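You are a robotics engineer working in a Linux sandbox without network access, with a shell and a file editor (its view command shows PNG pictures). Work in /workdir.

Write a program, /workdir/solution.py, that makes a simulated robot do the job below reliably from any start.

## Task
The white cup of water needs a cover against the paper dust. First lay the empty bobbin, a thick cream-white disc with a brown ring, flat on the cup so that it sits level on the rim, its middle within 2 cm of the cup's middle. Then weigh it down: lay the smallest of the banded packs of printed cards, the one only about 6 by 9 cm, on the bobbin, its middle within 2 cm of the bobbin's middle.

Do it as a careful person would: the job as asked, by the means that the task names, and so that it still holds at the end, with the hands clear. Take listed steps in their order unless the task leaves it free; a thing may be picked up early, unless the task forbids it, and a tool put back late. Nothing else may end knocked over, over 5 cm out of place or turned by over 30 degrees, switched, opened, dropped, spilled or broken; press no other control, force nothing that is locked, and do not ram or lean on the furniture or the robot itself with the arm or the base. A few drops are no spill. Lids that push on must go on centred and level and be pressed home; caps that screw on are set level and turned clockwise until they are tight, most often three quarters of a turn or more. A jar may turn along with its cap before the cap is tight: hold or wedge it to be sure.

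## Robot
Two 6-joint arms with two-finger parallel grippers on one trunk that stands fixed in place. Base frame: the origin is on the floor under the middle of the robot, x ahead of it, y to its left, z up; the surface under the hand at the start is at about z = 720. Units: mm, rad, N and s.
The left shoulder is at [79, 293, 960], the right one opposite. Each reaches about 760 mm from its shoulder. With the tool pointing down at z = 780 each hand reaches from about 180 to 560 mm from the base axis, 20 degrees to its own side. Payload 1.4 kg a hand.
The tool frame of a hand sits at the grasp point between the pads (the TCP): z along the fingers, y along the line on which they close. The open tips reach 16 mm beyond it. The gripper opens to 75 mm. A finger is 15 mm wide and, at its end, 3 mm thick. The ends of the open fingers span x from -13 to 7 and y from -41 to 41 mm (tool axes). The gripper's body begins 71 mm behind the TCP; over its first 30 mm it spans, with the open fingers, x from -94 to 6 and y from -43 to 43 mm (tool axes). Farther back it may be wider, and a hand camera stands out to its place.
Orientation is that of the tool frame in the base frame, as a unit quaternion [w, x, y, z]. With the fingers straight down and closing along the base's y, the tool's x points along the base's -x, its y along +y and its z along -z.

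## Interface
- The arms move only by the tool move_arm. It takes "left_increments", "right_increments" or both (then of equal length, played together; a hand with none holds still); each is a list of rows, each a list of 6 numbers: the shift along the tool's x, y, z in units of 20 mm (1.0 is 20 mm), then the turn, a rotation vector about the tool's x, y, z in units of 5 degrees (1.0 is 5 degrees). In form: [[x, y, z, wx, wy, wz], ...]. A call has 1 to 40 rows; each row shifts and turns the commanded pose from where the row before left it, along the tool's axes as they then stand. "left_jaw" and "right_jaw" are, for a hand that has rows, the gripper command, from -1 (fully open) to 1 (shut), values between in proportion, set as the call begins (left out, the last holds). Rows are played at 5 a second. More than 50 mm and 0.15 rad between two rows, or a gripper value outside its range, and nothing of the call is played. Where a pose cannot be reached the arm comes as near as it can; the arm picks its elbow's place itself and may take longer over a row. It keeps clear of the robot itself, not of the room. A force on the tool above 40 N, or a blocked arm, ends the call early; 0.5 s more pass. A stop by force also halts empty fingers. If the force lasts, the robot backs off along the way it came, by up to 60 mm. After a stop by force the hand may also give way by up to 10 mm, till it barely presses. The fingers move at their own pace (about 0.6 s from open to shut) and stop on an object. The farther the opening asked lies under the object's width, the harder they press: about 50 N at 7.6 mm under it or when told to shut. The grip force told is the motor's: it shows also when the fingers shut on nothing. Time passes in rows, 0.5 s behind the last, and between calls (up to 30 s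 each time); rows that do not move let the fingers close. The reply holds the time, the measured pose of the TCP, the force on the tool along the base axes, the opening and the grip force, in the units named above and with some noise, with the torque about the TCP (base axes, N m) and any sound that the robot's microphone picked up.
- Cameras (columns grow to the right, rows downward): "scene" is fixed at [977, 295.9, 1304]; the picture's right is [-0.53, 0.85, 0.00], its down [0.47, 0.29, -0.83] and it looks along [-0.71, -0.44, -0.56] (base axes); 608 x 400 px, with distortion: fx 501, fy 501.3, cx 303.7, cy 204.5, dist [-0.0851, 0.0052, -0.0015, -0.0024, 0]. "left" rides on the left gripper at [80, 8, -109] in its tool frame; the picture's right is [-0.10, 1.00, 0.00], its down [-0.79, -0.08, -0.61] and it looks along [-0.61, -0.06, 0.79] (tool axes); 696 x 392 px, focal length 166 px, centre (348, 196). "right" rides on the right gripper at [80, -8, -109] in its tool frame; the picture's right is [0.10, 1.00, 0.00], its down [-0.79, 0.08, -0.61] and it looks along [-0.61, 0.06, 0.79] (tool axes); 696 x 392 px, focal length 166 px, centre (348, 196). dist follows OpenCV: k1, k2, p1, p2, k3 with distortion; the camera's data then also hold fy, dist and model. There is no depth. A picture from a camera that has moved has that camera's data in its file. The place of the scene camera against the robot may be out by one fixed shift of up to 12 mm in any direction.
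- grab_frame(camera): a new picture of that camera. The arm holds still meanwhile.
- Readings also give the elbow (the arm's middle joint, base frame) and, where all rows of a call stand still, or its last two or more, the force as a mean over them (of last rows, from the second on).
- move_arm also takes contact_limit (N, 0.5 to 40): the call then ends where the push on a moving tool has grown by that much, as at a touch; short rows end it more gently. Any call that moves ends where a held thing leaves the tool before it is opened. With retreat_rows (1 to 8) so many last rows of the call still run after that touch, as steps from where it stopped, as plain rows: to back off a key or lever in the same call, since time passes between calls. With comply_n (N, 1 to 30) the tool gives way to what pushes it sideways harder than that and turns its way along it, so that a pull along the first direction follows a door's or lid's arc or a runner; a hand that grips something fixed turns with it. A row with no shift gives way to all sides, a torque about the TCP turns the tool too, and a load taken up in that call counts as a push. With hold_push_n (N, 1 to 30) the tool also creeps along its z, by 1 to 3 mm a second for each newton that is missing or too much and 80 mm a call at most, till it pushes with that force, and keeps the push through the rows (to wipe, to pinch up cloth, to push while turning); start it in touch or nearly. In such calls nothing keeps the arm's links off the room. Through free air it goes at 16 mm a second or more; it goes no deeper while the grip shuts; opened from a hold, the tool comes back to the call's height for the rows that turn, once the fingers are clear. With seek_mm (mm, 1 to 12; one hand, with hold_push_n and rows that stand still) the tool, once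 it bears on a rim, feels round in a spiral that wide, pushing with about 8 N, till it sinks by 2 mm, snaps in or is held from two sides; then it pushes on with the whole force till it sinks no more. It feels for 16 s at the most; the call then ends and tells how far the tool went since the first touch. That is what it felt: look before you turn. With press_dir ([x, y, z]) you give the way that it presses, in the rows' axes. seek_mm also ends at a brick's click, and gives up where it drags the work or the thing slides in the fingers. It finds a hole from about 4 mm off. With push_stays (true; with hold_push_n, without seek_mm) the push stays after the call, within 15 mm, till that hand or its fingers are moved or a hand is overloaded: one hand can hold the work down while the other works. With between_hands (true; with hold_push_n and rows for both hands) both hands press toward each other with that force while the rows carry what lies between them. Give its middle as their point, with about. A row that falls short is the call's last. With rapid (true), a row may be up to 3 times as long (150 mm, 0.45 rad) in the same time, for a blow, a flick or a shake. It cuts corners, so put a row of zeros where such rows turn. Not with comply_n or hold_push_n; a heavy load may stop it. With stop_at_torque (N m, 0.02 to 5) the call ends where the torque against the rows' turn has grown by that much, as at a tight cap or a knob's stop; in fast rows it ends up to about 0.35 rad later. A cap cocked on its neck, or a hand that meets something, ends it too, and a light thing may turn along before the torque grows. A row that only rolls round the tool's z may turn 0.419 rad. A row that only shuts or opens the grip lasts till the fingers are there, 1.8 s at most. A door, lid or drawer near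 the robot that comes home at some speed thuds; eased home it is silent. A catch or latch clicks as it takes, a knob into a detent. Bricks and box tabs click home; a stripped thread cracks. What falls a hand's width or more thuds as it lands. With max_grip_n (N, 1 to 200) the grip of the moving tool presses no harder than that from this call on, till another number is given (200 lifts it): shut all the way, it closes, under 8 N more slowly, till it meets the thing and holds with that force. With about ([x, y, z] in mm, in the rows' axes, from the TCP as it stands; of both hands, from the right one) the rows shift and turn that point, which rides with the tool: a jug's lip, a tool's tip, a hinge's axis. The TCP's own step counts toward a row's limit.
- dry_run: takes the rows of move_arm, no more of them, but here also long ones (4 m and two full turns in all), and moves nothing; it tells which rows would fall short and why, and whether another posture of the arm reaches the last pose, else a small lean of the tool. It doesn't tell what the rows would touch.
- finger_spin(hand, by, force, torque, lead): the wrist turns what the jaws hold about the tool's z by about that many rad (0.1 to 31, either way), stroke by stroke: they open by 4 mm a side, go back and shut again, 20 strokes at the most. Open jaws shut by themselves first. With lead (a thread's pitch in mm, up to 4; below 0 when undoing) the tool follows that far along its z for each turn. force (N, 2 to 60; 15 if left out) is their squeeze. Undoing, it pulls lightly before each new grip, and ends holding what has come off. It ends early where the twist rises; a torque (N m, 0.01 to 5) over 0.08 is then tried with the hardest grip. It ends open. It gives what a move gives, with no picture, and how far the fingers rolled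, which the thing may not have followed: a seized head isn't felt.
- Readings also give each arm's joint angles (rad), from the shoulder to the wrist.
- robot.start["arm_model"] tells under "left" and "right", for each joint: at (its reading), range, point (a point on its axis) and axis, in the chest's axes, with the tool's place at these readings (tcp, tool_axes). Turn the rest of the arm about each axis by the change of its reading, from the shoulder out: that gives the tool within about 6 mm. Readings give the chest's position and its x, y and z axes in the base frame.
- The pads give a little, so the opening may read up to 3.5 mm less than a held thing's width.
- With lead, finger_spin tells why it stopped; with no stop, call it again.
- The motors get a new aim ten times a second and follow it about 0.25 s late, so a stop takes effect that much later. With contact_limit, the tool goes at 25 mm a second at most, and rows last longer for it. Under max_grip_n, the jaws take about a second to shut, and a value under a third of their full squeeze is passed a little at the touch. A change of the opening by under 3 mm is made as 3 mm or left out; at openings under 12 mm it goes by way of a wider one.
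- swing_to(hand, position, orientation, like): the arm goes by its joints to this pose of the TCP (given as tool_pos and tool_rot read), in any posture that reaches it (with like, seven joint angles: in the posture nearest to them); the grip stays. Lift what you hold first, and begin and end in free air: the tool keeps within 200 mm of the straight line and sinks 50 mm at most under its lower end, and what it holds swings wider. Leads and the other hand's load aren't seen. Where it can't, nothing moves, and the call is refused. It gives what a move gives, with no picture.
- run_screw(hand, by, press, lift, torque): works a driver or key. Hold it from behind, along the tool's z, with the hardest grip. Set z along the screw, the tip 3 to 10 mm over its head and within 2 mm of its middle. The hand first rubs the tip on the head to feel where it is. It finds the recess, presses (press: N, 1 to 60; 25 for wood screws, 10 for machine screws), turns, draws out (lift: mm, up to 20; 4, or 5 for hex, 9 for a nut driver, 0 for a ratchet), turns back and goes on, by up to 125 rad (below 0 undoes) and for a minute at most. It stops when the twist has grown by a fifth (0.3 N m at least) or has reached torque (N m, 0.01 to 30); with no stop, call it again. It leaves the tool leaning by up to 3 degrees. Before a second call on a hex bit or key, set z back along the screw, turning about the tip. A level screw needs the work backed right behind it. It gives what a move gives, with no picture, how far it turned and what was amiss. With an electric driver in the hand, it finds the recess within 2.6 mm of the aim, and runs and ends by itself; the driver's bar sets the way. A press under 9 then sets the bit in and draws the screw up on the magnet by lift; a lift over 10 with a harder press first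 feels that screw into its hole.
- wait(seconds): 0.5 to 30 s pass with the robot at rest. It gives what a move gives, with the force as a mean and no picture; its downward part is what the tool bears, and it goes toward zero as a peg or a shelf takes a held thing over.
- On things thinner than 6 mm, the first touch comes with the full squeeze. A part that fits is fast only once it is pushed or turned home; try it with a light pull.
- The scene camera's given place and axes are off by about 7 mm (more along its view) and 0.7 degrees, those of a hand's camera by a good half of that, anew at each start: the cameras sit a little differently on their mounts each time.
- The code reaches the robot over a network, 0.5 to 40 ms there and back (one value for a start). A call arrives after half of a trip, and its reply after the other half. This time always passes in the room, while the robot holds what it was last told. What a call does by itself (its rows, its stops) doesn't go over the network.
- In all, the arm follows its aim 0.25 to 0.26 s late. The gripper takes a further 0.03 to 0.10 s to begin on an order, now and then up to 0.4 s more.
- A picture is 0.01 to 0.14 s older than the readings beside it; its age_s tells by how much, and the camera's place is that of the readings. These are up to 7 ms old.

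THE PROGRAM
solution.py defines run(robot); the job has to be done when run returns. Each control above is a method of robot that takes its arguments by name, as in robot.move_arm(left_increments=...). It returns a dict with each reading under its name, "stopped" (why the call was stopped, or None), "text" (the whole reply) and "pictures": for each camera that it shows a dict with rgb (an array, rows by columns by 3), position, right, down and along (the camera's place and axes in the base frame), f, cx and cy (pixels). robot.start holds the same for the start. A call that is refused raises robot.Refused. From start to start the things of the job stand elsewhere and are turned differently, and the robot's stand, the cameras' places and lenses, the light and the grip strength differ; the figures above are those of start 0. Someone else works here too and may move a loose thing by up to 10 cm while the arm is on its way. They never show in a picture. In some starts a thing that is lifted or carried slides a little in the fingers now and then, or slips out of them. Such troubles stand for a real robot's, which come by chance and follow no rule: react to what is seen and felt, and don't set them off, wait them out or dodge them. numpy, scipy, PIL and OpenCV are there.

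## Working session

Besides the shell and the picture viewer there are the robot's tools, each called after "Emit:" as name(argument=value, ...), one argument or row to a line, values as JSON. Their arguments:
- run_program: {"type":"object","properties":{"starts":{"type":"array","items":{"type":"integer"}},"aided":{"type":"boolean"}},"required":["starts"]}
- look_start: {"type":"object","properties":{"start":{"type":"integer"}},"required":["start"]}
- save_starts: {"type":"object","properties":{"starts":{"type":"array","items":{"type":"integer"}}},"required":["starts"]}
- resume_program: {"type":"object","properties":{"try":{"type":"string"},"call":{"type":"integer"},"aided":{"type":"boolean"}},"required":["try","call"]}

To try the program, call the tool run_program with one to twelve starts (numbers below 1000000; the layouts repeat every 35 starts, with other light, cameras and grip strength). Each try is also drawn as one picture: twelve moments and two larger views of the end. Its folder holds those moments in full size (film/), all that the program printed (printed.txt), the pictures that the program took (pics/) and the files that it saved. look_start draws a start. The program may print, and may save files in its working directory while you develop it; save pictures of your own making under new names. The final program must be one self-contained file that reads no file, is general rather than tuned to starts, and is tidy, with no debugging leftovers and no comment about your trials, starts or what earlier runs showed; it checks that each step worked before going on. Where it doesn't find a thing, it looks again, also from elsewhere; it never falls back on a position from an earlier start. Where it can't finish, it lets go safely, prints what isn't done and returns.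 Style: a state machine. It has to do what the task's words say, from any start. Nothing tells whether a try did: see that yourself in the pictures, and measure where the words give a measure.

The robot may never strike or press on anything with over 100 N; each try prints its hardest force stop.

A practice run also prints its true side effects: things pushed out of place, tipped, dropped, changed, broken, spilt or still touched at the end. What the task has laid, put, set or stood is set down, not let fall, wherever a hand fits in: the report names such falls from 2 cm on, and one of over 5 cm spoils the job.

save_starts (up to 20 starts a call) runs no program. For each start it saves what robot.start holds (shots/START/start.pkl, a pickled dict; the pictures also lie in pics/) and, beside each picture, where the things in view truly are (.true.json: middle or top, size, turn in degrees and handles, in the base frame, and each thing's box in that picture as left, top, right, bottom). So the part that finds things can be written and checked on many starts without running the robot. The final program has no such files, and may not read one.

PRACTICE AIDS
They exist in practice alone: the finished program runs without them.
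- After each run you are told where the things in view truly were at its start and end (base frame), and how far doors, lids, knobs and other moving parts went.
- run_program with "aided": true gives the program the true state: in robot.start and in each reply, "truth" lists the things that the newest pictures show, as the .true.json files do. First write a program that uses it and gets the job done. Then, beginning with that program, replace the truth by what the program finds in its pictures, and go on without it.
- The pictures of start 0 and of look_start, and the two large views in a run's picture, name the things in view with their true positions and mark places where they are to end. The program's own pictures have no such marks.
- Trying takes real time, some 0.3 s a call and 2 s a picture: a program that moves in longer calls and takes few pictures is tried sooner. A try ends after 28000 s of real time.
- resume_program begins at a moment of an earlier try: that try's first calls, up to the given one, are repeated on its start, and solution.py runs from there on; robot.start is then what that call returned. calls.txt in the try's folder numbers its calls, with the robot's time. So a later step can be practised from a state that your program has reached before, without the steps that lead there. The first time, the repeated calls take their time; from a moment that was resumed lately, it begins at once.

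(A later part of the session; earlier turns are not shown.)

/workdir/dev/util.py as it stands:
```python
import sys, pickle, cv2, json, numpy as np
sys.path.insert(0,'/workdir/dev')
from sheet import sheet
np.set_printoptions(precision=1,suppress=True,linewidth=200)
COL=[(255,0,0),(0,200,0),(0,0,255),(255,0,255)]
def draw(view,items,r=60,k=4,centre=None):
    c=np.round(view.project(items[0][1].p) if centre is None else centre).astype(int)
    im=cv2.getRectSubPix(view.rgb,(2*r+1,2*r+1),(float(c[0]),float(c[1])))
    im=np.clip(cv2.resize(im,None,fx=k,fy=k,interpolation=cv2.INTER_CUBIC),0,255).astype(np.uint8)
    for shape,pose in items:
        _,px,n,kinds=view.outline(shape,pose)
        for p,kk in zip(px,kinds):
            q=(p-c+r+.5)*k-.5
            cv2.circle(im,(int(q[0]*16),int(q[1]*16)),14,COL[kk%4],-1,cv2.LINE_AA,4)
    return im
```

```bash
cd /workdir; cat src/c_job.py; cat build.sh; cat dev/foot.py
```

```text
# ---------------------------------------------------------------- the job

PILE = (CUP, BOBBIN, PACK)    # from the bottom up
FOUND, LIKELY = 0.56, 0.4     # match qualities in a search of the whole picture
CENTRED, LEVEL = 15.0, np.radians(6.0)
LEAST_PURCHASE = 10.0         # how far the fingertips must reach below the top of a held thing
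EASY_SLACK, MOST_TIP = 12.0, np.radians(5.0)
MOST_SETBACKS = 20
# Where the hands look from (x, y to their own side, z, heading to their own side); at the first they rest.
LOOKOUTS = ((320.0, 450.0, 1000.0, 0.4), (370.0, 170.0, 950.0, -0.4), (500.0, 250.0, 940.0, -0.3))


def below(shape):
    return PILE[PILE.index(shape) - 1]


def piled_height(shape):
    """The height of the shape's middle in the finished pile."""
    return TABLE + sum(2 * lower.half for lower in PILE[:PILE.index(shape)]) + shape.half


def squared(in_hand):
    """A pose in the tool frame, once the shutting fingers have centred the thing and turned it square."""
    up = unit(in_hand.R[:, 2] * [1.0, 0.0, 1.0])
    across = np.array([0.0, np.copysign(1.0, in_hand.R[1, 1]), 0.0])
    return Pose(in_hand.p * [1.0, 0.0, 1.0], np.c_[np.cross(across, up), across, up])


def lookout(arm, x, y, z, heading):
    side = np.sign(arm.base[1])
    return Pose([x, side * y, z], leaning(side * heading, 0.45))


class Job:
    """The state machine: each state is a method that returns the next one."""

    def __init__(self, robot):
        self.robot = robot
        self.arms = [Arm(robot, "right"), Arm(robot, "left")]
        self.things = {}         # where each shape was last seen
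        self.piled = set()       # shapes last seen up on the pile
        self.lifted = set()      # shapes that a hand has taken
        self.laid = set()        # shapes that were laid on the pile and passed the check
        self.resting = set()     # arms that stand at their rest
        self.setbacks = 0
        self.thorough = False    # whether the next survey looks from everywhere
        self.shape = None        # what is being moved
        self.grip = None
        self.in_hand = None      # its pose in the tool frame
        self.origin = None       # where it was taken
        self.spot = None         # where it is to be put down, with the heading; None for the pile

    def run(self):
        state = self.survey
        while state is not None:
            try:
                state = state()
            except (Setback, self.robot.Refused) as trouble:
                self.note_setback(trouble)
                state = self.recover
            if self.setbacks > MOST_SETBACKS + 2:
                break
            if self.setbacks >= MOST_SETBACKS and state is not None:
                state = self.finish
        missing = [f"the {shape.name} on the {below(shape).name}" for shape in PILE[1:] if shape not in self.laid]
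        print("Not done: " + " and ".join(missing) if missing else "Done.")

    def note_setback(self, trouble):
        print(f"Setback: {trouble}.")
        self.setbacks += 1

    # ------------------------------------------------------------ states

    def survey(self):
        """Finds what the next step needs, and decides which thing to move."""
        thorough, self.thorough = self.thorough, False
        matches = {}
        for view, sway in self.outlooks():
            for shape in PILE + (STACK,):
                if thorough or shape not in matches or matches[shape].quality < FOUND:
                    matches[shape] = best([self.search_levels(view, shape, sway)] + [matches.get(shape, NO_MATCH)])
            if not thorough and self.take_stock(matches, FOUND):
                break
        else:
            if not self.take_stock(matches, LIKELY):
                raise Setback("not every thing was found")
        self.laid &= self.piled
        if self.laid == {BOBBIN, PACK}:
            return self.finish
        self.shape = PACK if BOBBIN in self.laid or PACK in self.piled else BOBBIN
        return self.plan

    def plan(self):
        """Chooses the arm and the grip. What can't go onto the pile in one go is first put on a free spot."""
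        self.spot = None
        if self.shape is BOBBIN or BOBBIN in self.laid:
            self.grip = choose_grip(self.arms, self.load, self.goal, self.others)
            if self.grip is not None:
                return self.approach
        self.grip, self.spot = self.choose_relay()
        return self.approach

    def approach(self):
        """Brings the hand over the thing and finds it with the hand's own camera."""
        arm = self.arm
        for other in self.arms:
            if other is not arm:
                self.rest(other)
        self.resting.discard(arm)
        arm.travel(self.grip.tool(self.shape, self.load.pose.p, OVERLOOK))
        view = arm.view()
        self.thorough = True
        shift = self.find_again(view, self.shape, 35.0)
        self.thorough = False
        if length(shift) > 45:
            return self.plan
        for thing in self.others:
            thing.pose = thing.pose.moved(shift)
        if self.spot is not None:
            self.spot = self.spot.moved(shift)
        if self.shape is PACK:
            self.look_for_stack(view)
        self.grip = choose_grip([arm], self.load, self.goal, self.others) or self.grip
        return self.reach_in

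    def reach_in(self):
        """Brings the fingers around the thing, and looks at it anew at every station on the way."""
        arm, shape, grip, load = self.arm, self.shape, self.grip, self.load
        planned = load.pose.p
        for number, station in enumerate(shape.way_in):
            if shape is PACK:
                grip.heading = along_pack(load.pose, grip.heading)
            tool = grip.tool(shape, load.pose.p, station)
            if number == 0:
                arm.go(tool)
            else:
                arm.follow(tool, step=15.0 if station[1] > 20 else 8.0)
            if not arm.track(arm.view(), load, 12.0 if number == 0 else 6.0) or length((load.pose.p - planned) * FLAT) > 25:
                raise Setback(f"the {shape.name} is no longer where it was")
        tool = grip.tool(shape, load.pose.p)
        if length(tool.p - arm.tool.p) > 3.5:
            arm.follow(tool)
        if length(tool.p - arm.tool.p) > 7:
            raise Setback(f"the fingers are not around the {shape.name}")
        return self.grasp

    def grasp(self):
        arm, shape = self.arm, self.shape
        self.in_hand = squared(arm.tool.inverse() @ self.load.pose)
        self.origin = Pose(self.load.pose.p, turn(UP * self.grip.heading))
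        if self.spot is not None:
            self.spot = self.spot.at_height(self.origin.p[2] - self.nominal_height(shape) + TABLE + shape.half)
        self.lifted.add(shape)
        self.laid.discard(shape)
        arm.set_jaws(True, max_grip_n=shape.squeeze)
        self.check_hold()
        return self.lift

    def lift(self):
        arm = self.arm
        arm.follow(arm.tool.moved(UP * 25), step=13.0)
        self.check_hold()
        self.look_at_load(arm.view())
        if self.shape.half - self.in_hand.local(FINGERTIP)[2] < LEAST_PURCHASE:
            raise Setback(f"the {self.shape.name} has slid down in the fingers")
        return self.carry

    def carry(self):
        """Carries the thing to a place beside and above its support, or above its spot on the table."""
        arm = self.arm
        if self.spot is None:
            side = np.sign(arm.bearing(arm.tool.p) - arm.bearing(self.goal)) or 1.0
            standoff = self.laying(STANDOFF, side * ASIDE)
            height = standoff.p[2]
        else:
            standoff = self.laying(STANDOFF)
            height = standoff.p[2] + max(other.top[2] for other in self.others) - (self.goal[2] - self.shape.half)
        height = max(height, arm.command.p[2])
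        for tool in (arm.target.at_height(height), standoff.at_height(height), standoff):
            if length(tool.p - arm.target.p) > 12:
                arm.go(tool, step=20.0)
                self.check_hold()
        return self.aim if self.spot is None else self.lay

    def aim(self):
        """Finds the support with the hand's camera and brings the thing just over its middle."""
        arm, support = self.arm, self.things[below(self.shape)]
        view = arm.view()
        self.look_at_load(view)
        if length(self.find_again(view, support.shape, 35.0) * FLAT) > 35:
            return self.carry
        if arm.slack(arm.command_for(self.laying())) < -8:
            raise Setback(f"the {support.shape.name} is out of reach with this grip")
        shortfall = self.laying(POISED).p[2] - arm.tool.p[2]
        if shortfall > 4:
            arm.follow(arm.tool.moved(UP * shortfall), step=25.0)
        poised = self.laying(POISED)
        arm.nudge((poised.p - arm.tool.p) * FLAT, poised.R, step=18.0)
        for height, doubt in ((POISED + 10, 15.0), (22.0, 6.0), (10.0, 4.0)):
            while arm.tool.p[2] > self.laying(height + 3).p[2]:
                arm.sink(self.laying(), height)
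            self.check_hold()
            view = arm.view()
            self.look_at_load(view)
            if not arm.track(view, support, doubt):
                self.note_setback(f"the {support.shape.name} is no longer where it was")
                arm.follow(arm.tool.moved(UP * 20), step=20.0)
                return self.carry
        return self.lay

    def lay(self):
        """Sets the thing down, lets go and draws the hand back."""
        arm = self.arm
        lean = length((arm.tool @ self.in_hand).levelling)
        rest = self.laying(BOBBIN.radius * np.sin(lean))
        if self.spot is None:
            arm.touch_down(rest, above=8.0, below=1.5)
        else:
            arm.touch_down(rest, above=25.0, below=25.0)
        self.check_hold()
        self.load.pose = (arm.tool @ self.in_hand).levelled()
        self.let_go()
        return self.inspect if self.spot is None else self.survey

    def inspect(self):
        """Checks with the hand's camera that each layer of the pile lies level and centred on the next."""
        arm = self.arm
        view = arm.view()
        upper = None
        for shape in PILE[PILE.index(self.shape)::-1]:
            thing = self.things[shape]
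            match = match_near(view, shape, thing.pose, 12.0, 0.04 if upper is None else 0.012)
            if match.quality >= LIKELY:
                thing.pose = match.pose
            elif upper is None:
                raise Setback(f"the {shape.name} does not lie where it was laid")
            if upper is not None:
                offset = length((upper.pose.p - thing.pose.p) * FLAT)
                if offset > CENTRED or length(upper.pose.levelling) > LEVEL:
                    self.laid.discard(upper.shape)
                    raise Setback(f"the {upper.shape.name} lies askew, {offset:.0f} mm off the {shape.name}'s middle")
            view.screens.append((shape.hull, thing.pose))
            upper = thing
        self.laid.add(self.shape)
        arm.rise()
        return self.survey

    def recover(self):
        """After a setback, a thing still in the hand is put back where it was taken; then all is looked at anew."""
        if self.grip is None:
            return self.survey
        arm = self.arm
        arm.pause(1.5)
        if arm.holding:
            self.spot = self.origin
            if length((self.laying().p - arm.tool.p) * FLAT) < 20:
                return self.lay
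            arm.follow(arm.tool.moved(UP * 20), step=10.0)
            return self.carry
        if arm.tool.p[2] < TRAVEL_HEIGHT - 50:
            self.let_go()
        elif arm.shut:
            arm.set_jaws(False)
        arm.rise()
        return self.survey

    def finish(self):
        """Sets down whatever is still in a hand and takes both hands out of the way."""
        for arm in self.arms:
            if arm.holding:
                arm.touch_down(arm.tool.moved(-100 * UP), above=100.0, below=100.0)
                self.let_go()
            self.rest(arm)
        return None

    # ------------------------------------------------------------ the thing being moved

    @property
    def arm(self):
        return self.grip.arm

    @property
    def load(self):
        return self.things[self.shape]

    @property
    def others(self):
        return [thing for shape, thing in self.things.items() if shape is not self.shape]

    @property
    def goal(self):
        """Where the middle of the thing is to lie."""
        return self.things[below(self.shape)].top + UP * self.shape.half if self.spot is None else self.spot.p

    def laying(self, above=0.0, aside=0.0):
        """The tool's pose that holds the thing above its goal, swung aside about the arm's base.

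        The thing is held level, or tipped up a little where the arm would otherwise fall short.
        """
        arm = self.arm
        heading = arm.bearing(self.goal) if self.spot is None else heading_of(self.spot.R[:, 0])
        hand = Pose(np.zeros(3), leaning(heading, self.grip.tilt))
        level = hand.moved(np.zeros(3), (hand @ self.in_hand).levelling)
        if self.spot is None or -level.R[2, 2] > np.cos(TILTS[-1]):
            hand = level
        if self.spot is None:
            slack = arm.slack(arm.command_for(hand.moved(self.goal - hand.apply(self.in_hand.p))))
            tip = np.clip((EASY_SLACK - slack) / 170, 0.0, MOST_TIP)
            hand = hand.moved(np.zeros(3), tip * np.cross(direction(heading), UP))
        outward = self.goal + UP * above - hand.apply(self.in_hand.p) - arm.base
        return Pose(arm.base, turn(UP * aside / length(outward * FLAT))) @ Pose(outward, hand.R)

    def check_hold(self):
        if abs(self.arm.opening - self.shape.width) > 8 and not (self.spot is not None and self.arm.holding):
            raise Setback(f"the {self.shape.name} is not in the fingers")

    def look_at_load(self, view):
        """Measures how the thing sits in the fingers, and marks it as a screen in the view."""
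        tool = self.arm.tool
        match = match_held(view, self.shape, tool, self.in_hand)
        if match.quality < TRACKED:
            raise Setback(f"the {self.shape.name} is not to be seen in the fingers")
        self.in_hand = tool.inverse() @ match.pose
        view.screens.append((self.shape.hull, match.pose))

    def let_go(self):
        arm = self.arm
        if arm.shut:
            arm.set_jaws(False)
        back = -unit(arm.tool.R[:, 2] * FLAT)
        arm.play(arm.command.moved(back * 18 + UP * 25), step=8.0)
        arm.play(arm.command.moved(back * 32 + UP * 30), step=15.0)

    # ------------------------------------------------------------ looking

    def rest(self, arm):
        if arm not in self.resting:
            arm.travel(lookout(arm, *LOOKOUTS[0]))
            self.resting.add(arm)

    def scene(self):
        picture = self.robot.grab_frame(camera="scene")["pictures"]["scene"]
        return View(picture, camera_pose(picture))

    def outlooks(self):
        """Views of the table with the doubt about their lean: as the arms stand, then from elsewhere."""
        yield self.scene(), 0.015
        for arm in self.arms:
            self.rest(arm)
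        yield self.scene(), 0.015
        for arm in self.arms:
            self.resting.discard(arm)
            for place in LOOKOUTS[1:]:
                arm.travel(lookout(arm, *place))
                yield arm.view(), arm.sway
            self.rest(arm)

    def nominal_height(self, shape):
        return piled_height(shape) if shape in self.piled else TABLE + shape.half

    def search_levels(self, view, shape, sway):
        """The best match of a shape on the table or, once it has been lifted, on the pile."""
        heights = [TABLE + shape.half] + ([piled_height(shape)] if shape in self.lifted else [])
        return best([NO_MATCH] + [Match(view.slid_to(match.pose, z), match.quality)
                                  for z in heights for match in search(view, shape, z, sway)])

    def take_stock(self, matches, least):
        """Notes the good matches, and what must lie beneath them. Tells whether the next step has all it needs."""
        self.things, self.piled = {}, set()
        if matches[STACK].quality >= FOUND:
            self.things[STACK] = Thing(STACK, matches[STACK].pose)
        for shape in reversed(PILE):
            if shape not in self.things and matches[shape].quality >= least:
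                self.things[shape] = Thing(shape, matches[shape].pose)
            if shape in self.things and self.things[shape].pose.p[2] > TABLE + shape.half + 1:
                self.piled.add(shape)
                support = below(shape)
                self.things[support] = Thing(support, Pose(np.r_[self.things[shape].pose.p[:2], piled_height(support)]))
        return BOBBIN in self.things and CUP in self.things and (PACK in self.things or BOBBIN not in self.piled)

    def find_again(self, view, shape, doubt):
        """Finds a thing in the hand's view, else anywhere at its height. Returns how far its place changed."""
        thing = self.things[shape]
        before = thing.pose.p
        if not self.arm.sight(view, thing, doubt):
            match = best([NO_MATCH] + search(view, shape, thing.pose.p[2], self.arm.sway))
            if match.quality < FOUND:
                match = best([NO_MATCH] + search(self.scene(), shape, self.nominal_height(shape), 0.015))
                if match.quality < FOUND or length((match.pose.p - thing.pose.p) * FLAT) < 50:
                    raise Setback(f"the {shape.name} is not to be seen from the hand")
            thing.pose = match.pose.levelled()
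        return thing.pose.p - before

    def look_for_stack(self, view):
        """Measures with the hand's camera where the stack stands, since it may be close beside the pack."""
        view.screens.append((self.shape.hull, self.load.pose))
        if STACK in self.things:
            guesses = [self.things[STACK].pose]
        else:
            guesses = [match.pose for match in search(view, STACK, TABLE + STACK.half, self.arm.sway)]
        match = best([NO_MATCH] + [match_near(view, STACK, guess, 30.0, self.arm.sway) for guess in guesses])
        if match.quality >= SEEN:
            self.things[STACK] = Thing(STACK, match.pose)

    def choose_relay(self):
        """A grip and a free spot on the table from which the thing can go on to the pile."""
        view, load, goal = self.scene(), self.load, self.goal
        options = []
        for distance, sector in itertools.product((110.0, 180.0), range(12)):
            middle = np.r_[load.pose.p[:2], TABLE + self.shape.half] + direction(sector * np.pi / 6) * distance
            if not bare(view, middle) or any(length((middle - other.pose.p) * FLAT) < 150 for other in self.others):
                continue
            grip = choose_grip(self.arms, load, middle, self.others)
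            if grip is not None:
                spot = Pose(middle, turn(UP * grip.arm.bearing(middle)))
                onward = choose_grip(self.arms, Thing(self.shape, spot), goal, self.others)
                if onward is not None and clearance(grip.tool(self.shape, middle, heading=heading_of(spot.R[:, 0])),
                                                    self.others) > 15:
                    options.append((grip.cost + onward.cost, grip, spot))
        if not options:
            raise Setback(f"the {self.shape.name} cannot be brought to the {below(self.shape).name}")
        return min(options, key=lambda option: option[0])[1:]


def run(robot):
    Job(robot).run()
#!/bin/sh
cd /workdir
cat src/a_vision.py src/b_arm.py src/c_job.py > solution.py
[ "$1" = dev ] && cat dev/foot.py >> solution.py
[ -n "$2" ] && cat "$2" >> solution.py
python3 -c "import ast;ast.parse(open('solution.py').read())" && wc -l solution.py


# ======================= development logging only =======================
_job = run


def run(robot):
    import pickle, traceback, time
    np.set_printoptions(precision=1, suppress=True, linewidth=200)
    log = []; G = globals(); st = dict(grab=-1, truth={}, calls=0)

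    def say(*a):
        log.append(("note", {}, (" ".join(str(x) for x in a),)))

    def strip(o):
        o = dict(o)
        if o.get("pictures"):
            o["pictures"] = {k: {a: b for a, b in v.items() if a != "rgb"} for k, v in o["pictures"].items()}
        return o

    class Spy:
        Refused = robot.Refused
        start = robot.start

        def __getattr__(self, name):
            def call(**kw):
                out = getattr(robot, name)(**kw)
                st["calls"] += 1
                log.append((name, kw, strip(out)))
                if name == "grab_frame":
                    st["grab"] += 1; st["cam"] = kw["camera"]
                    st["truth"] = {t["name"][:5]: t for t in out.get("truth", []) if abs(t["centre"][1]) < 600}
                    say("  -- picture", st["grab"], kw["camera"], "call", st["calls"], *[
                        "%s%s t%s" % (k[0].upper(), np.array(t["centre"]).astype(int), t["tilt"]) for k, t in st["truth"].items() if k in ("empty", "wetti", "small")])
                return out
            return call

    _near, _search = match_near, search

    def near(view, shape, guess, doubt, sway):
        m = _near(view, shape, guess, doubt, sway)
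        name = getattr(shape, "name", "fingers")
        if name != "fingers":
            say("     fit %s q%.2f" % (name, m.quality), m.pose.p, "d", m.pose.p - guess.p, "lean", np.degrees(m.pose.levelling)[:2], "doubt", doubt)
        log.append(("fit", {}, dict(grab=st["grab"], name=name, cam=(view.pose.p, view.pose.R), pose=(m.pose.p, m.pose.R), guess=(guess.p, guess.R),
                                    doubt=doubt, sway=sway, q=m.quality, truth=st["truth"], screens=[(s, p.p, p.R) for s, p in view.screens])))
        return m

    def srch(view, shape, z, sway):
        r = _search(view, shape, z, sway); b = best([NO_MATCH] + r)
        say("     search %s z%.0f q%.2f" % (shape.name, z, b.quality), b.pose.p)
        return r
    _held = match_held

    def held(view, shape, tool, in_hand):
        m = _held(view, shape, tool, in_hand); guess = tool @ in_hand
        say("     fit %s q%.2f" % (shape.name, m.quality), m.pose.p, "d", m.pose.p - guess.p, "lean", np.degrees(m.pose.levelling)[:2], "held")
        log.append(("fit", {}, dict(grab=st["grab"], name=shape.name, cam=(view.pose.p, view.pose.R), pose=(m.pose.p, m.pose.R), guess=(guess.p, guess.R),
                                    held=True, q=m.quality, truth=st["truth"], screens=[(s, p.p, p.R) for s, p in view.screens])))
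        return m
    G["match_near"], G["search"], G["match_held"] = near, srch, held

    def wrap(cls, name, before=None, after=None):
        f = getattr(cls, name)

        def g(self, *a, **k):
            if before: before(self, *a, **k)
            try:
                r = f(self, *a, **k)
            except Setback as e:
                raise
            if after: after(self, *a, **k)
            return r
        g.__name__ = name
        setattr(cls, name, g)

    def gripinfo(j):
        g = j.grip
        say("   grip", j.shape.name, g.arm.side, "h%.0f t%.1f o%.0f cost %.1f" % (np.degrees(g.heading), np.degrees(g.tilt), g.overhang, g.cost),
            "spot", None if j.spot is None else j.spot.p, "twist", np.degrees(turn_of(g.arm.twist)), "mount q%.2f" % g.arm.mount_quality)
    for n in "survey plan approach reach_in grasp lift carry aim lay inspect recover finish put_back".split():
        if hasattr(Job, n):
            wrap(Job, n, (lambda n: lambda j: say("#", n, "call", st["calls"]))(n), gripinfo if n in ("plan", "approach") else None)
    wrap(Job, "note_setback", lambda j, t: say("!! noted", t))
    wrap(Job, "look_at_load", None, lambda j, v: say("     in hand", j.in_hand.p, "pitch %.1f" % np.degrees(np.arctan2(-j.in_hand.R[0, 2], -j.in_hand.R[2, 2])), "open", j.arm.opening, j.arm.reply[j.arm.side + "_finger_force"]))
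    wrap(Arm, "follow", lambda a, *x, **k: st.update(c0=st["calls"]),
         lambda a, goal, **k: say("   follow", st["calls"] - st["c0"], "miss", goal.p - a.tool.p, "lag", a.tool.p - a.command.p, "slack %.0f" % a.slack(a.command)))
    wrap(Arm, "touch_down", lambda a, rest, **k: st.update(rest=rest.p, tr=[]),
         lambda a, rest, **k: (say("   lower (gap,lag,fz)", *st["tr"]), say("   lower miss", rest.p - a.tool.p, "slack %.0f" % a.slack(a.command))))
    wrap(Arm, "nudge", None, lambda a, *x, **k: "rest" in st and st["tr"].append("%.1f/%.1f/%.0f" % (a.tool.p[2] - st["rest"][2], a.tool.p[2] - a.command.p[2], a.reply[a.side + "_force"][2])))
    log.append(("start", {}, strip(robot.start)))
    t0 = time.process_time()
    try:
        _job(Spy())
    except Exception:
        traceback.print_exc()
        raise
    finally:
        say("cpu %.0f" % (time.process_time() - t0))
        pickle.dump(log, open("log.pkl", "wb"))
```

```bash
cd /workdir; cp -r src src_v13; cat dev/t18.py; cat dev/t16.py | head -60; ls runs | tail -5; ls runs/013* | head -20; free -m
```

```text
import sys, glob, collections
sys.path.insert(0,'/workdir/src')
from util import *
from show import pics, pic
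import a_vision as A
from a_vision import *
R=[];H=[]
for d in sorted(glob.glob('../runs/01[0123]_*')):
    L,fs,gs=pics(d); state=None; G=collections.defaultdict(list); ref=None
    for n,kw,o in L:
        if n=='note' and o[0].startswith('# '): state=o[0].split()[1]; k=0
        if n!='fit' or o['name'] not in('bobbin','cup') or 'empty' not in o['truth']: continue
        def view():
            v=View(pic(fs,gs,o['grab']),Pose(*o['cam'])); v.screens=[(s,Pose(p,Rm)) for s,p,Rm in o['screens']]; return v
        c=np.array(o['truth']['empty']['centre'])
        if state=='reach_in' and o['name']=='bobbin':
            if k==1 and o['q']>0.4: ref=(Pose(*o['pose']).levelled(),c)
            if k==0: ref=None
            if k>=2 and ref is not None and np.linalg.norm(c-ref[1])<4:
                el=(o['cam'][0][2]-ref[0].p[2])
                if el<45 or k==4: R.append((d[8:],o['grab'],view(),ref[0].moved(c-ref[1]),o['sway'],el))
            k+=1
        if state=='aim': G[o['grab']].append((o,view() if o['name']=='bobbin' else None))
    for g,f in G.items():
        if [x[0]['name'] for x in f]!=['bobbin','cup'] or f[1][0]['q']<0.55 or 'wetti' not in f[1][0]['truth']: continue
        (a,v),(b,_)=f; rel=np.array(a['truth']['empty']['centre'])-a['truth']['wetti']['centre']
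        if np.linalg.norm(rel[:2])>40 or rel[2]>85: continue
        u=unit((b['pose'][0]-a['cam'][0])*FLAT); fix=(4*u-2*UP) if d[8:11]!='013' else 0
        true=Pose(b['pose'][0]+fix+rel,a['pose'][1]); H.append((d[8:],g,v,true,u,a['cam'][0][2]-true.p[2]))
print(len(R),len(H))
def make(sp,nf,both,far):
    def edges(self,eye):
        side=1.0 if eye[2]>=0 else -1.0; top=side*self.half
        n=nf if abs(eye[2])<self.half+0.15*length(eye) else 64
        ratio=self.core/length(eye[:2]); spread=np.arccos(min(ratio,1)); sides=[direction(heading_of(eye)+s*spread) for s in(-1,1)]
        rows=[circle(self.radius,top,n,CREAM),facing(circle(self.radius,-top,n,CREAM),eye),circle(self.core,-side*self.waist,24,DARK),
              *[line(o*self.core-UP*self.waist,o*self.core+UP*self.waist,-o,DARK,sp) for o in sides],
              circle(self.ring[1],top,28,BROWN),circle(self.ring[0],top,20,BROWN,inward=-1.0)]
        if both: rows.append(circle(self.core,side*self.waist,24,DARK))
        return np.vstack(rows)
    return edges
for par in eval(sys.argv[1]):
    type(BOBBIN).edges=make(*par[:3],0); BOBBIN.core=par[3]
    out=collections.defaultdict(list)
    for d,g,v,ref,sway,el in R:
        m=match_near(v,BOBBIN,ref,6.0,sway); e=m.pose.p-ref.p; u=unit((ref.p-v.pose.p)*FLAT)
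        out['reach low' if el<30 else 'reach high'].append((e@u,e[2],m.quality))
    for d,g,v,true,u,el in H:
        ax=np.c_[u,np.cross(UP,u),UP]
        m=best([refine(v,BOBBIN,true.moved(u*s),true.moved(u*s),[3,.7,3,.01,.06,.01],ax) for s in(-10,-5,0,5,10)]); e=m.pose.p-true.p
        out['held low' if el<30 else 'held high'].append((e@u,e[2],m.quality))
    print(par)
    for k in sorted(out):
        a=np.array(out[k]); print('   ',k,len(a),'along %.1f sd %.1f'%(a[:,0].mean(),a[:,0].std()),'n>6:',(abs(a[:,0])>6).sum(),'z %.1f'%a[:,1].mean(),'q min %.2f med %.2f'%(a[:,2].min(),np.median(a[:,2])))
"""relative errors of pairs of fits in one picture"""
import glob,sys,numpy as np,collections
from notes import loadlog
np.set_printoptions(precision=1,suppress=True,linewidth=200)
KEY={'pack':'small','bobbin':'empty','cup':'wetti'}
S=collections.defaultdict(list)
for d in sorted(sum([glob.glob('../runs/'+a+'_*') for a in sys.argv[1:]],[])):
    L=loadlog(d); state=None; G=collections.defaultdict(list)
    for n,kw,o in L:
        if n=='note' and o[0].startswith('# '): state=o[0].split()[1]
        if n=='fit' and o['name'] in KEY and state in('aim','inspect') and o['q']>0.45 and KEY[o['name']] in o['truth']: G[state,o['grab']].append(o)
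    for (state,g),fs in G.items():
        for a,b in zip(fs,fs[1:]):
            ta,tb=[np.array(f['truth'][KEY[f['name']]]['centre']) for f in (a,b)]
            e=(a['pose'][0]-b['pose'][0])-(ta-tb)
            u=a['pose'][0]-a['cam'][0]; u[2]=0; u/=np.linalg.norm(u); v=np.cross([0,0,1],u)
            off=np.linalg.norm((ta-tb)[:2]); h=ta[2]-tb[2]-{'cup':50.5,'bobbin':28}[b['name']]
            cls='aside' if off>40 else 'high' if h>33 else 'mid' if h>18 else 'low'
            down=np.degrees(np.arcsin(-(b['pose'][0]-b['cam'][0])[2]/np.linalg.norm(b['pose'][0]-b['cam'][0])))
            S[state,a['name'],b['name'],cls].append((e@u,e@v,e[2],down))
for k in sorted(S):
    a=np.array(S[k]); print(k,len(a),'mean',a.mean(0),'sd',a.std(0),'min',a.min(0),'max',a.max(0))
for k in (('aim','bobbin','cup','low'),('inspect','bobbin','cup','low')):
    a=np.array(S[k]); print(k); print(a[np.argsort(a[:,3])][:,[0,2,3]].T)
013_start32
013_start33
013_start5
013_start8
014_start15
runs/013_start13:
calls.txt
film
film.png
log.pkl
pics
printed.txt
solution.py

runs/013_start15:
calls.txt
film
film.png
log.pkl
pics
printed.txt
solution.py

runs/013_start19:
calls.txt
               total        used        free      shared  buff/cache   available
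Mem:            3984         254        3821          13          66        3730
Swap:              0           0           0
```

```bash
cd /workdir; ls -la runs/ | tail -16; ls -la runs/014_start15; cat runs/014_start15/printed.txt | tail -20; diff runs/014_start15/solution.py runs/013_start15/solution.py | head -40; diff runs/014_start15/solution.py solution.py | head
```

```text
drwxr-xr-x  4 agent agent 4096 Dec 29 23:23 012_start6
drwxr-xr-x  4 agent agent 4096 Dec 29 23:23 012_start8
drwxr-xr-x  4 agent agent 4096 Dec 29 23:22 012_start9
drwxr-xr-x  4 agent agent 4096 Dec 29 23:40 013_start13
drwxr-xr-x  4 agent agent 4096 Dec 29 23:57 013_start15
drwxr-xr-x  4 agent agent 4096 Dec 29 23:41 013_start19
drwxr-xr-x  4 agent agent 4096 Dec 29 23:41 013_start22
drwxr-xr-x  4 agent agent 4096 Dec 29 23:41 013_start23
drwxr-xr-x  4 agent agent 4096 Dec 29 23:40 013_start24
drwxr-xr-x  4 agent agent 4096 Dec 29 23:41 013_start25
drwxr-xr-x  4 agent agent 4096 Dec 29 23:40 013_start29
drwxr-xr-x  4 agent agent 4096 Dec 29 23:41 013_start32
drwxr-xr-x  4 agent agent 4096 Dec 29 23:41 013_start33
drwxr-xr-x  4 agent agent 4096 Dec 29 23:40 013_start5
drwxr-xr-x  4 agent agent 4096 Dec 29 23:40 013_start8
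drwxr-xr-x  3 agent agent 4096 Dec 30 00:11 014_start15
total 1312
drwxr-xr-x  3 agent agent    4096 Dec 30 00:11 .
drwxr-xr-x 61 agent agent    4096 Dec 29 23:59 ..
-rw-r--r--  1 agent agent    4938 Jan  1  1970 calls.txt
drwxr-xr-x  2 agent agent    4096 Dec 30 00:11 film
-rw-r--r--  1 agent agent 1314718 Jan  1  1970 film.png
-rw-r--r--  1 agent agent    2912 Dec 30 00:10 printed.txt
-rw-r--r--  1 agent agent     954 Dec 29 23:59 solution.py
move [0, 0, 20] 1 | 123.2:925/-11 124.2:922/-1 125.3:922/-1 126.3:922/-1 127.3:922/-1 128.3:922/-1 129.3:921/-1 130.4:921/-1 131.4:921/-1
move [0, 0, -20] 1 | 132.1:874/18 133.2:875/16 134.2:875/16 135.2:875/15 136.2:875/15 137.2:875/15 138.3:875/15 139.3:875/13 140.3:875/13
move [0, 0, 20] 2 | 141.2:910/8 142.2:910/-5 143.3:910/-5 144.3:910/-5 145.3:910/-3 146.3:910/-5 147.4:911/-4 148.4:911/-4 149.4:911/-4
move [0, 0, -20] 2 | 150.3:881/12 151.4:881/12 152.4:881/12 153.4:881/12 154.4:881/11 155.4:881/12 156.5:881/11 157.5:881/10 158.5:881/11
move [0, 0, 20] 4 | 159.8:911/-2 160.9:911/-1 161.9:911/-2 162.9:911/-3 163.9:911/-2 165.0:911/-2 166.0:911/-3 167.0:911/-1 168.0:912/-2
move [0, 0, -20] 4 | 169.4:880/8 170.4:880/9 171.4:880/7 172.4:880/7 173.4:880/7 174.5:880/7 175.5:880/7 176.5:880/7 177.5:880/8
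move [0, 0, 20] 6 | 179.3:910/-5 180.3:910/-4 181.3:910/-4 182.3:910/-5 183.3:911/-4 184.4:911/-5 185.4:911/-3 186.4:911/-5 187.4:911/-4
move [0, 0, -20] 6 | 189.2:886/8 190.2:886/8 191.2:886/7 192.2:886/7 193.3:886/7 194.3:886/8 195.3:886/8 196.3:886/7 197.3:886/8
move [0, 0, 20] 6 | 199.1:914/1 200.1:914/1 201.1:914/0 202.2:914/-1 203.2:914/1 204.2:914/0 205.2:914/0 206.2:914/1 207.3:914/0
move [0, 0, -20] 6 | 209.0:884/-3 210.0:884/-2 211.0:884/-1 212.1:884/-2 213.1:884/-2 214.1:884/-2 215.1:884/-1 216.1:884/-1 217.2:885/-1
move [0, 0, 20] 8 | 219.3:907/-8 220.3:908/-5 221.3:908/-4 222.4:908/-4 223.4:908/-4 224.4:908/-4 225.4:908/-4 226.4:908/-4 227.5:908/-4
move [0, 0, -20] 8 | 229.6:883/8 230.6:883/7 231.7:883/6 232.7:883/7 233.7:883/7 234.7:884/7 235.7:884/6 236.8:884/7 237.8:884/7
move [0, 0, 20] 12 | 240.7:911/-4 241.7:911/-4 242.8:911/-5 243.8:911/-3 244.8:911/-4 245.8:911/-3 246.8:911/-3 247.9:911/-3 248.9:912/-4
move [0, 0, -20] 12 | 251.8:890/8 252.8:890/7 253.9:890/7 254.9:890/7 255.9:890/7 256.9:890/7 257.9:890/6 259.0:890/7 260.0:890/6
move [-25, 90, 20] 5 | 261.5:933/-8 262.6:928/-12 263.6:929/-12 264.6:929/-12 265.6:929/-12 266.6:929/-12 267.7:929/-12 268.7:929/-12 269.7:929/-11
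move [25, -90, -20] 5 | 271.2:903/10 272.3:896/9 273.3:896/8 274.3:896/9 275.3:896/8 276.4:896/8 277.4:896/8 278.4:896/8 279.4:896/8
move [-25, 90, 20] 8 | 281.5:919/-6 282.6:919/-12 283.6:919/-12 284.6:919/-11 285.6:919/-12 286.6:919/-11 287.7:919/-10 288.7:919/-10 289.7:919/-10
move [25, -90, -20] 8 | 291.9:885/7 292.9:885/6 293.9:885/7 294.9:885/6 295.9:885/7 297.0:885/6 298.0:885/6 299.0:885/6 300.0:885/6
move [-25, 90, 20] 12 | 303.0:921/5 304.0:921/-2 305.0:921/-3 306.0:921/-3 307.1:921/-1 308.1:921/-2 309.1:921/-3 310.1:921/-2 311.1:921/-2
move [25, -90, -20] 12 | 314.1:885/2 315.1:885/2 316.1:885/2 317.1:885/4 318.2:885/1 319.2:885/2 320.2:885/3 321.2:885/1 322.2:885/2
0a1,10
> """Covers the cup with the bobbin, then weighs the bobbin down with the small pack of cards.
> 
> Things are found by matching their edges in a picture: roughly by the scene camera, then
> closely by the camera of the hand that works on them. Lengths are in mm, angles in rad.
> """
> 
> import itertools
> from dataclasses import dataclass
> 
> import cv2
2c12,1193
< from scipy.spatial.transform import Rotation as R
---
> from scipy.spatial.transform import Rotation
> 
> UP = np.array([0.0, 0.0, 1.0])
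> FLAT = np.array([1.0, 1.0, 0.0])
> TABLE = 720.0
> WORK_AREA = np.array([[200.0, -650.0], [900.0, 650.0]])
> 
> 
> # ---------------------------------------------------------------- geometry
> 
> def length(vector):
>     return float(np.linalg.norm(vector))
> 
> 
> def unit(vectors):
>     return vectors / (np.linalg.norm(vectors, axis=-1, keepdims=True) + 1e-12)
> 
> 
> def turn(vector):
>     return cv2.Rodrigues(np.asarray(vector, float))[0]
> 
> 
> def turn_of(matrix):
>     return Rotation.from_matrix(matrix).as_rotvec()
> 
> 
0a1,10
> """Covers the cup with the bobbin, then weighs the bobbin down with the small pack of cards.
> 
> Things are found by matching their edges in a picture: roughly by the scene camera, then
> closely by the camera of the hand that works on them. Lengths are in mm, angles in rad.
> """
> 
> import itertools
> from dataclasses import dataclass
> 
```

```bash
cd /workdir; cat runs/014_start15/solution.py; echo ----; head -8 runs/014_start15/printed.txt; echo ----; head -12 runs/014_start15/calls.txt; ls -lat dev | head -12; ls -la src solution.py
```

```text
import numpy as np
from scipy.spatial.transform import Rotation as R
def run(robot):
    def show(o):
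        return "%.1f:%.0f/%.0f" % (o["t"], o["right_tool_pos"][2], o["right_force"][0])
    def watch(n,first):
        out=[show(first)]
        for _ in range(n):
            o=robot.wait(seconds=0.5); out.append(show(o))
        print(*out); return o
    o=watch(14,robot.start)
    def mv(d,prof):
        nonlocal o
        w,x,y,z=o["right_tool_rot"]; M=R.from_quat([x,y,z,w]).as_matrix(); prof=np.array(prof,float); prof/=prof.sum()
        print("move",d,len(prof),end=" | ")
        o=watch(8,robot.move_arm(right_increments=[list(np.array(d)@M*p/20)+[0,0,0] for p in prof]))
    def ease(n): return np.sin((np.arange(n)+.5)*np.pi/n)**2
    for prof in ([1],[1,1],[1]*4,[1]*6,ease(6),ease(8),ease(12)):
        mv([0,0,20],prof); mv([0,0,-20],prof)
    for prof in ([1]*5,ease(8),ease(12)):
        mv([-25,90,20],prof); mv([25,-90,-20],prof)
----
108.2:878/17 109.2:879/15 110.2:879/14 111.2:879/15 112.3:879/14 113.3:879/14 114.3:879/13 115.3:879/13 116.3:879/13 117.4:879/13 118.4:879/13 119.4:879/12 120.4:879/12 121.5:879/11 122.5:879/12
move [0, 0, 20] 1 | 123.2:925/-11 124.2:922/-1 125.3:922/-1 126.3:922/-1 127.3:922/-1 128.3:922/-1 129.3:921/-1 130.4:921/-1 131.4:921/-1
move [0, 0, -20] 1 | 132.1:874/18 133.2:875/16 134.2:875/16 135.2:875/15 136.2:875/15 137.2:875/15 138.3:875/15 139.3:875/13 140.3:875/13
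move [0, 0, 20] 2 | 141.2:910/8 142.2:910/-5 143.3:910/-5 144.3:910/-5 145.3:910/-3 146.3:910/-5 147.4:911/-4 148.4:911/-4 149.4:911/-4
move [0, 0, -20] 2 | 150.3:881/12 151.4:881/12 152.4:881/12 153.4:881/12 154.4:881/11 155.4:881/12 156.5:881/11 157.5:881/10 158.5:881/11
move [0, 0, 20] 4 | 159.8:911/-2 160.9:911/-1 161.9:911/-2 162.9:911/-3 163.9:911/-2 165.0:911/-2 166.0:911/-3 167.0:911/-1 168.0:912/-2
move [0, 0, -20] 4 | 169.4:880/8 170.4:880/9 171.4:880/7 172.4:880/7 173.4:880/7 174.5:880/7 175.5:880/7 176.5:880/7 177.5:880/8
move [0, 0, 20] 6 | 179.3:910/-5 180.3:910/-4 181.3:910/-4 182.3:910/-5 183.3:911/-4 184.4:911/-5 185.4:911/-3 186.4:911/-5 187.4:911/-4
----
1 0.1 s grab_frame
2 8.5 s move_arm
3 11.6 s move_arm
4 14.3 s move_arm
5 15.3 s move_arm
6 15.3 s grab_frame
7 17.0 s move_arm
8 17.0 s grab_frame
9 18.4 s move_arm
10 19.4 s move_arm
11 20.3 s move_arm
12 20.3 s grab_frame
total 188
drwxr-xr-x 12 agent agent  4096 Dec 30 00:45 ..
-rw-r--r--  1 agent agent  3304 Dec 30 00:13 t18.py
drwxr-xr-x  2 agent agent  4096 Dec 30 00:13 .
-rw-r--r--  1 agent agent  1122 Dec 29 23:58 raw2.py
-rw-r--r--  1 agent agent  1743 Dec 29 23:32 t17.py
-rw-r--r--  1 agent agent  1572 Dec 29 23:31 t16.py
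-rw-r--r--  1 agent agent  1377 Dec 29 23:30 t15.py
-rw-r--r--  1 agent agent  1820 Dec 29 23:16 show.py
-rw-r--r--  1 agent agent  1920 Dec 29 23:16 t13.py
-rw-r--r--  1 agent agent  1007 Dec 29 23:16 t7.py
-rw-r--r--  1 agent agent  1531 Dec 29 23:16 t8.py
-rw-r--r-- 1 agent agent 59050 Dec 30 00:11 solution.py

src:
total 68
drwxr-xr-x  2 agent agent  4096 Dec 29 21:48 .
drwxr-xr-x 12 agent agent  4096 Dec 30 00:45 ..
-rw-r--r--  1 agent agent 21413 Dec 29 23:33 a_vision.py
-rw-r--r--  1 agent agent 12901 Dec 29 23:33 b_arm.py
-rw-r--r--  1 agent agent 19629 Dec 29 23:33 c_job.py
```

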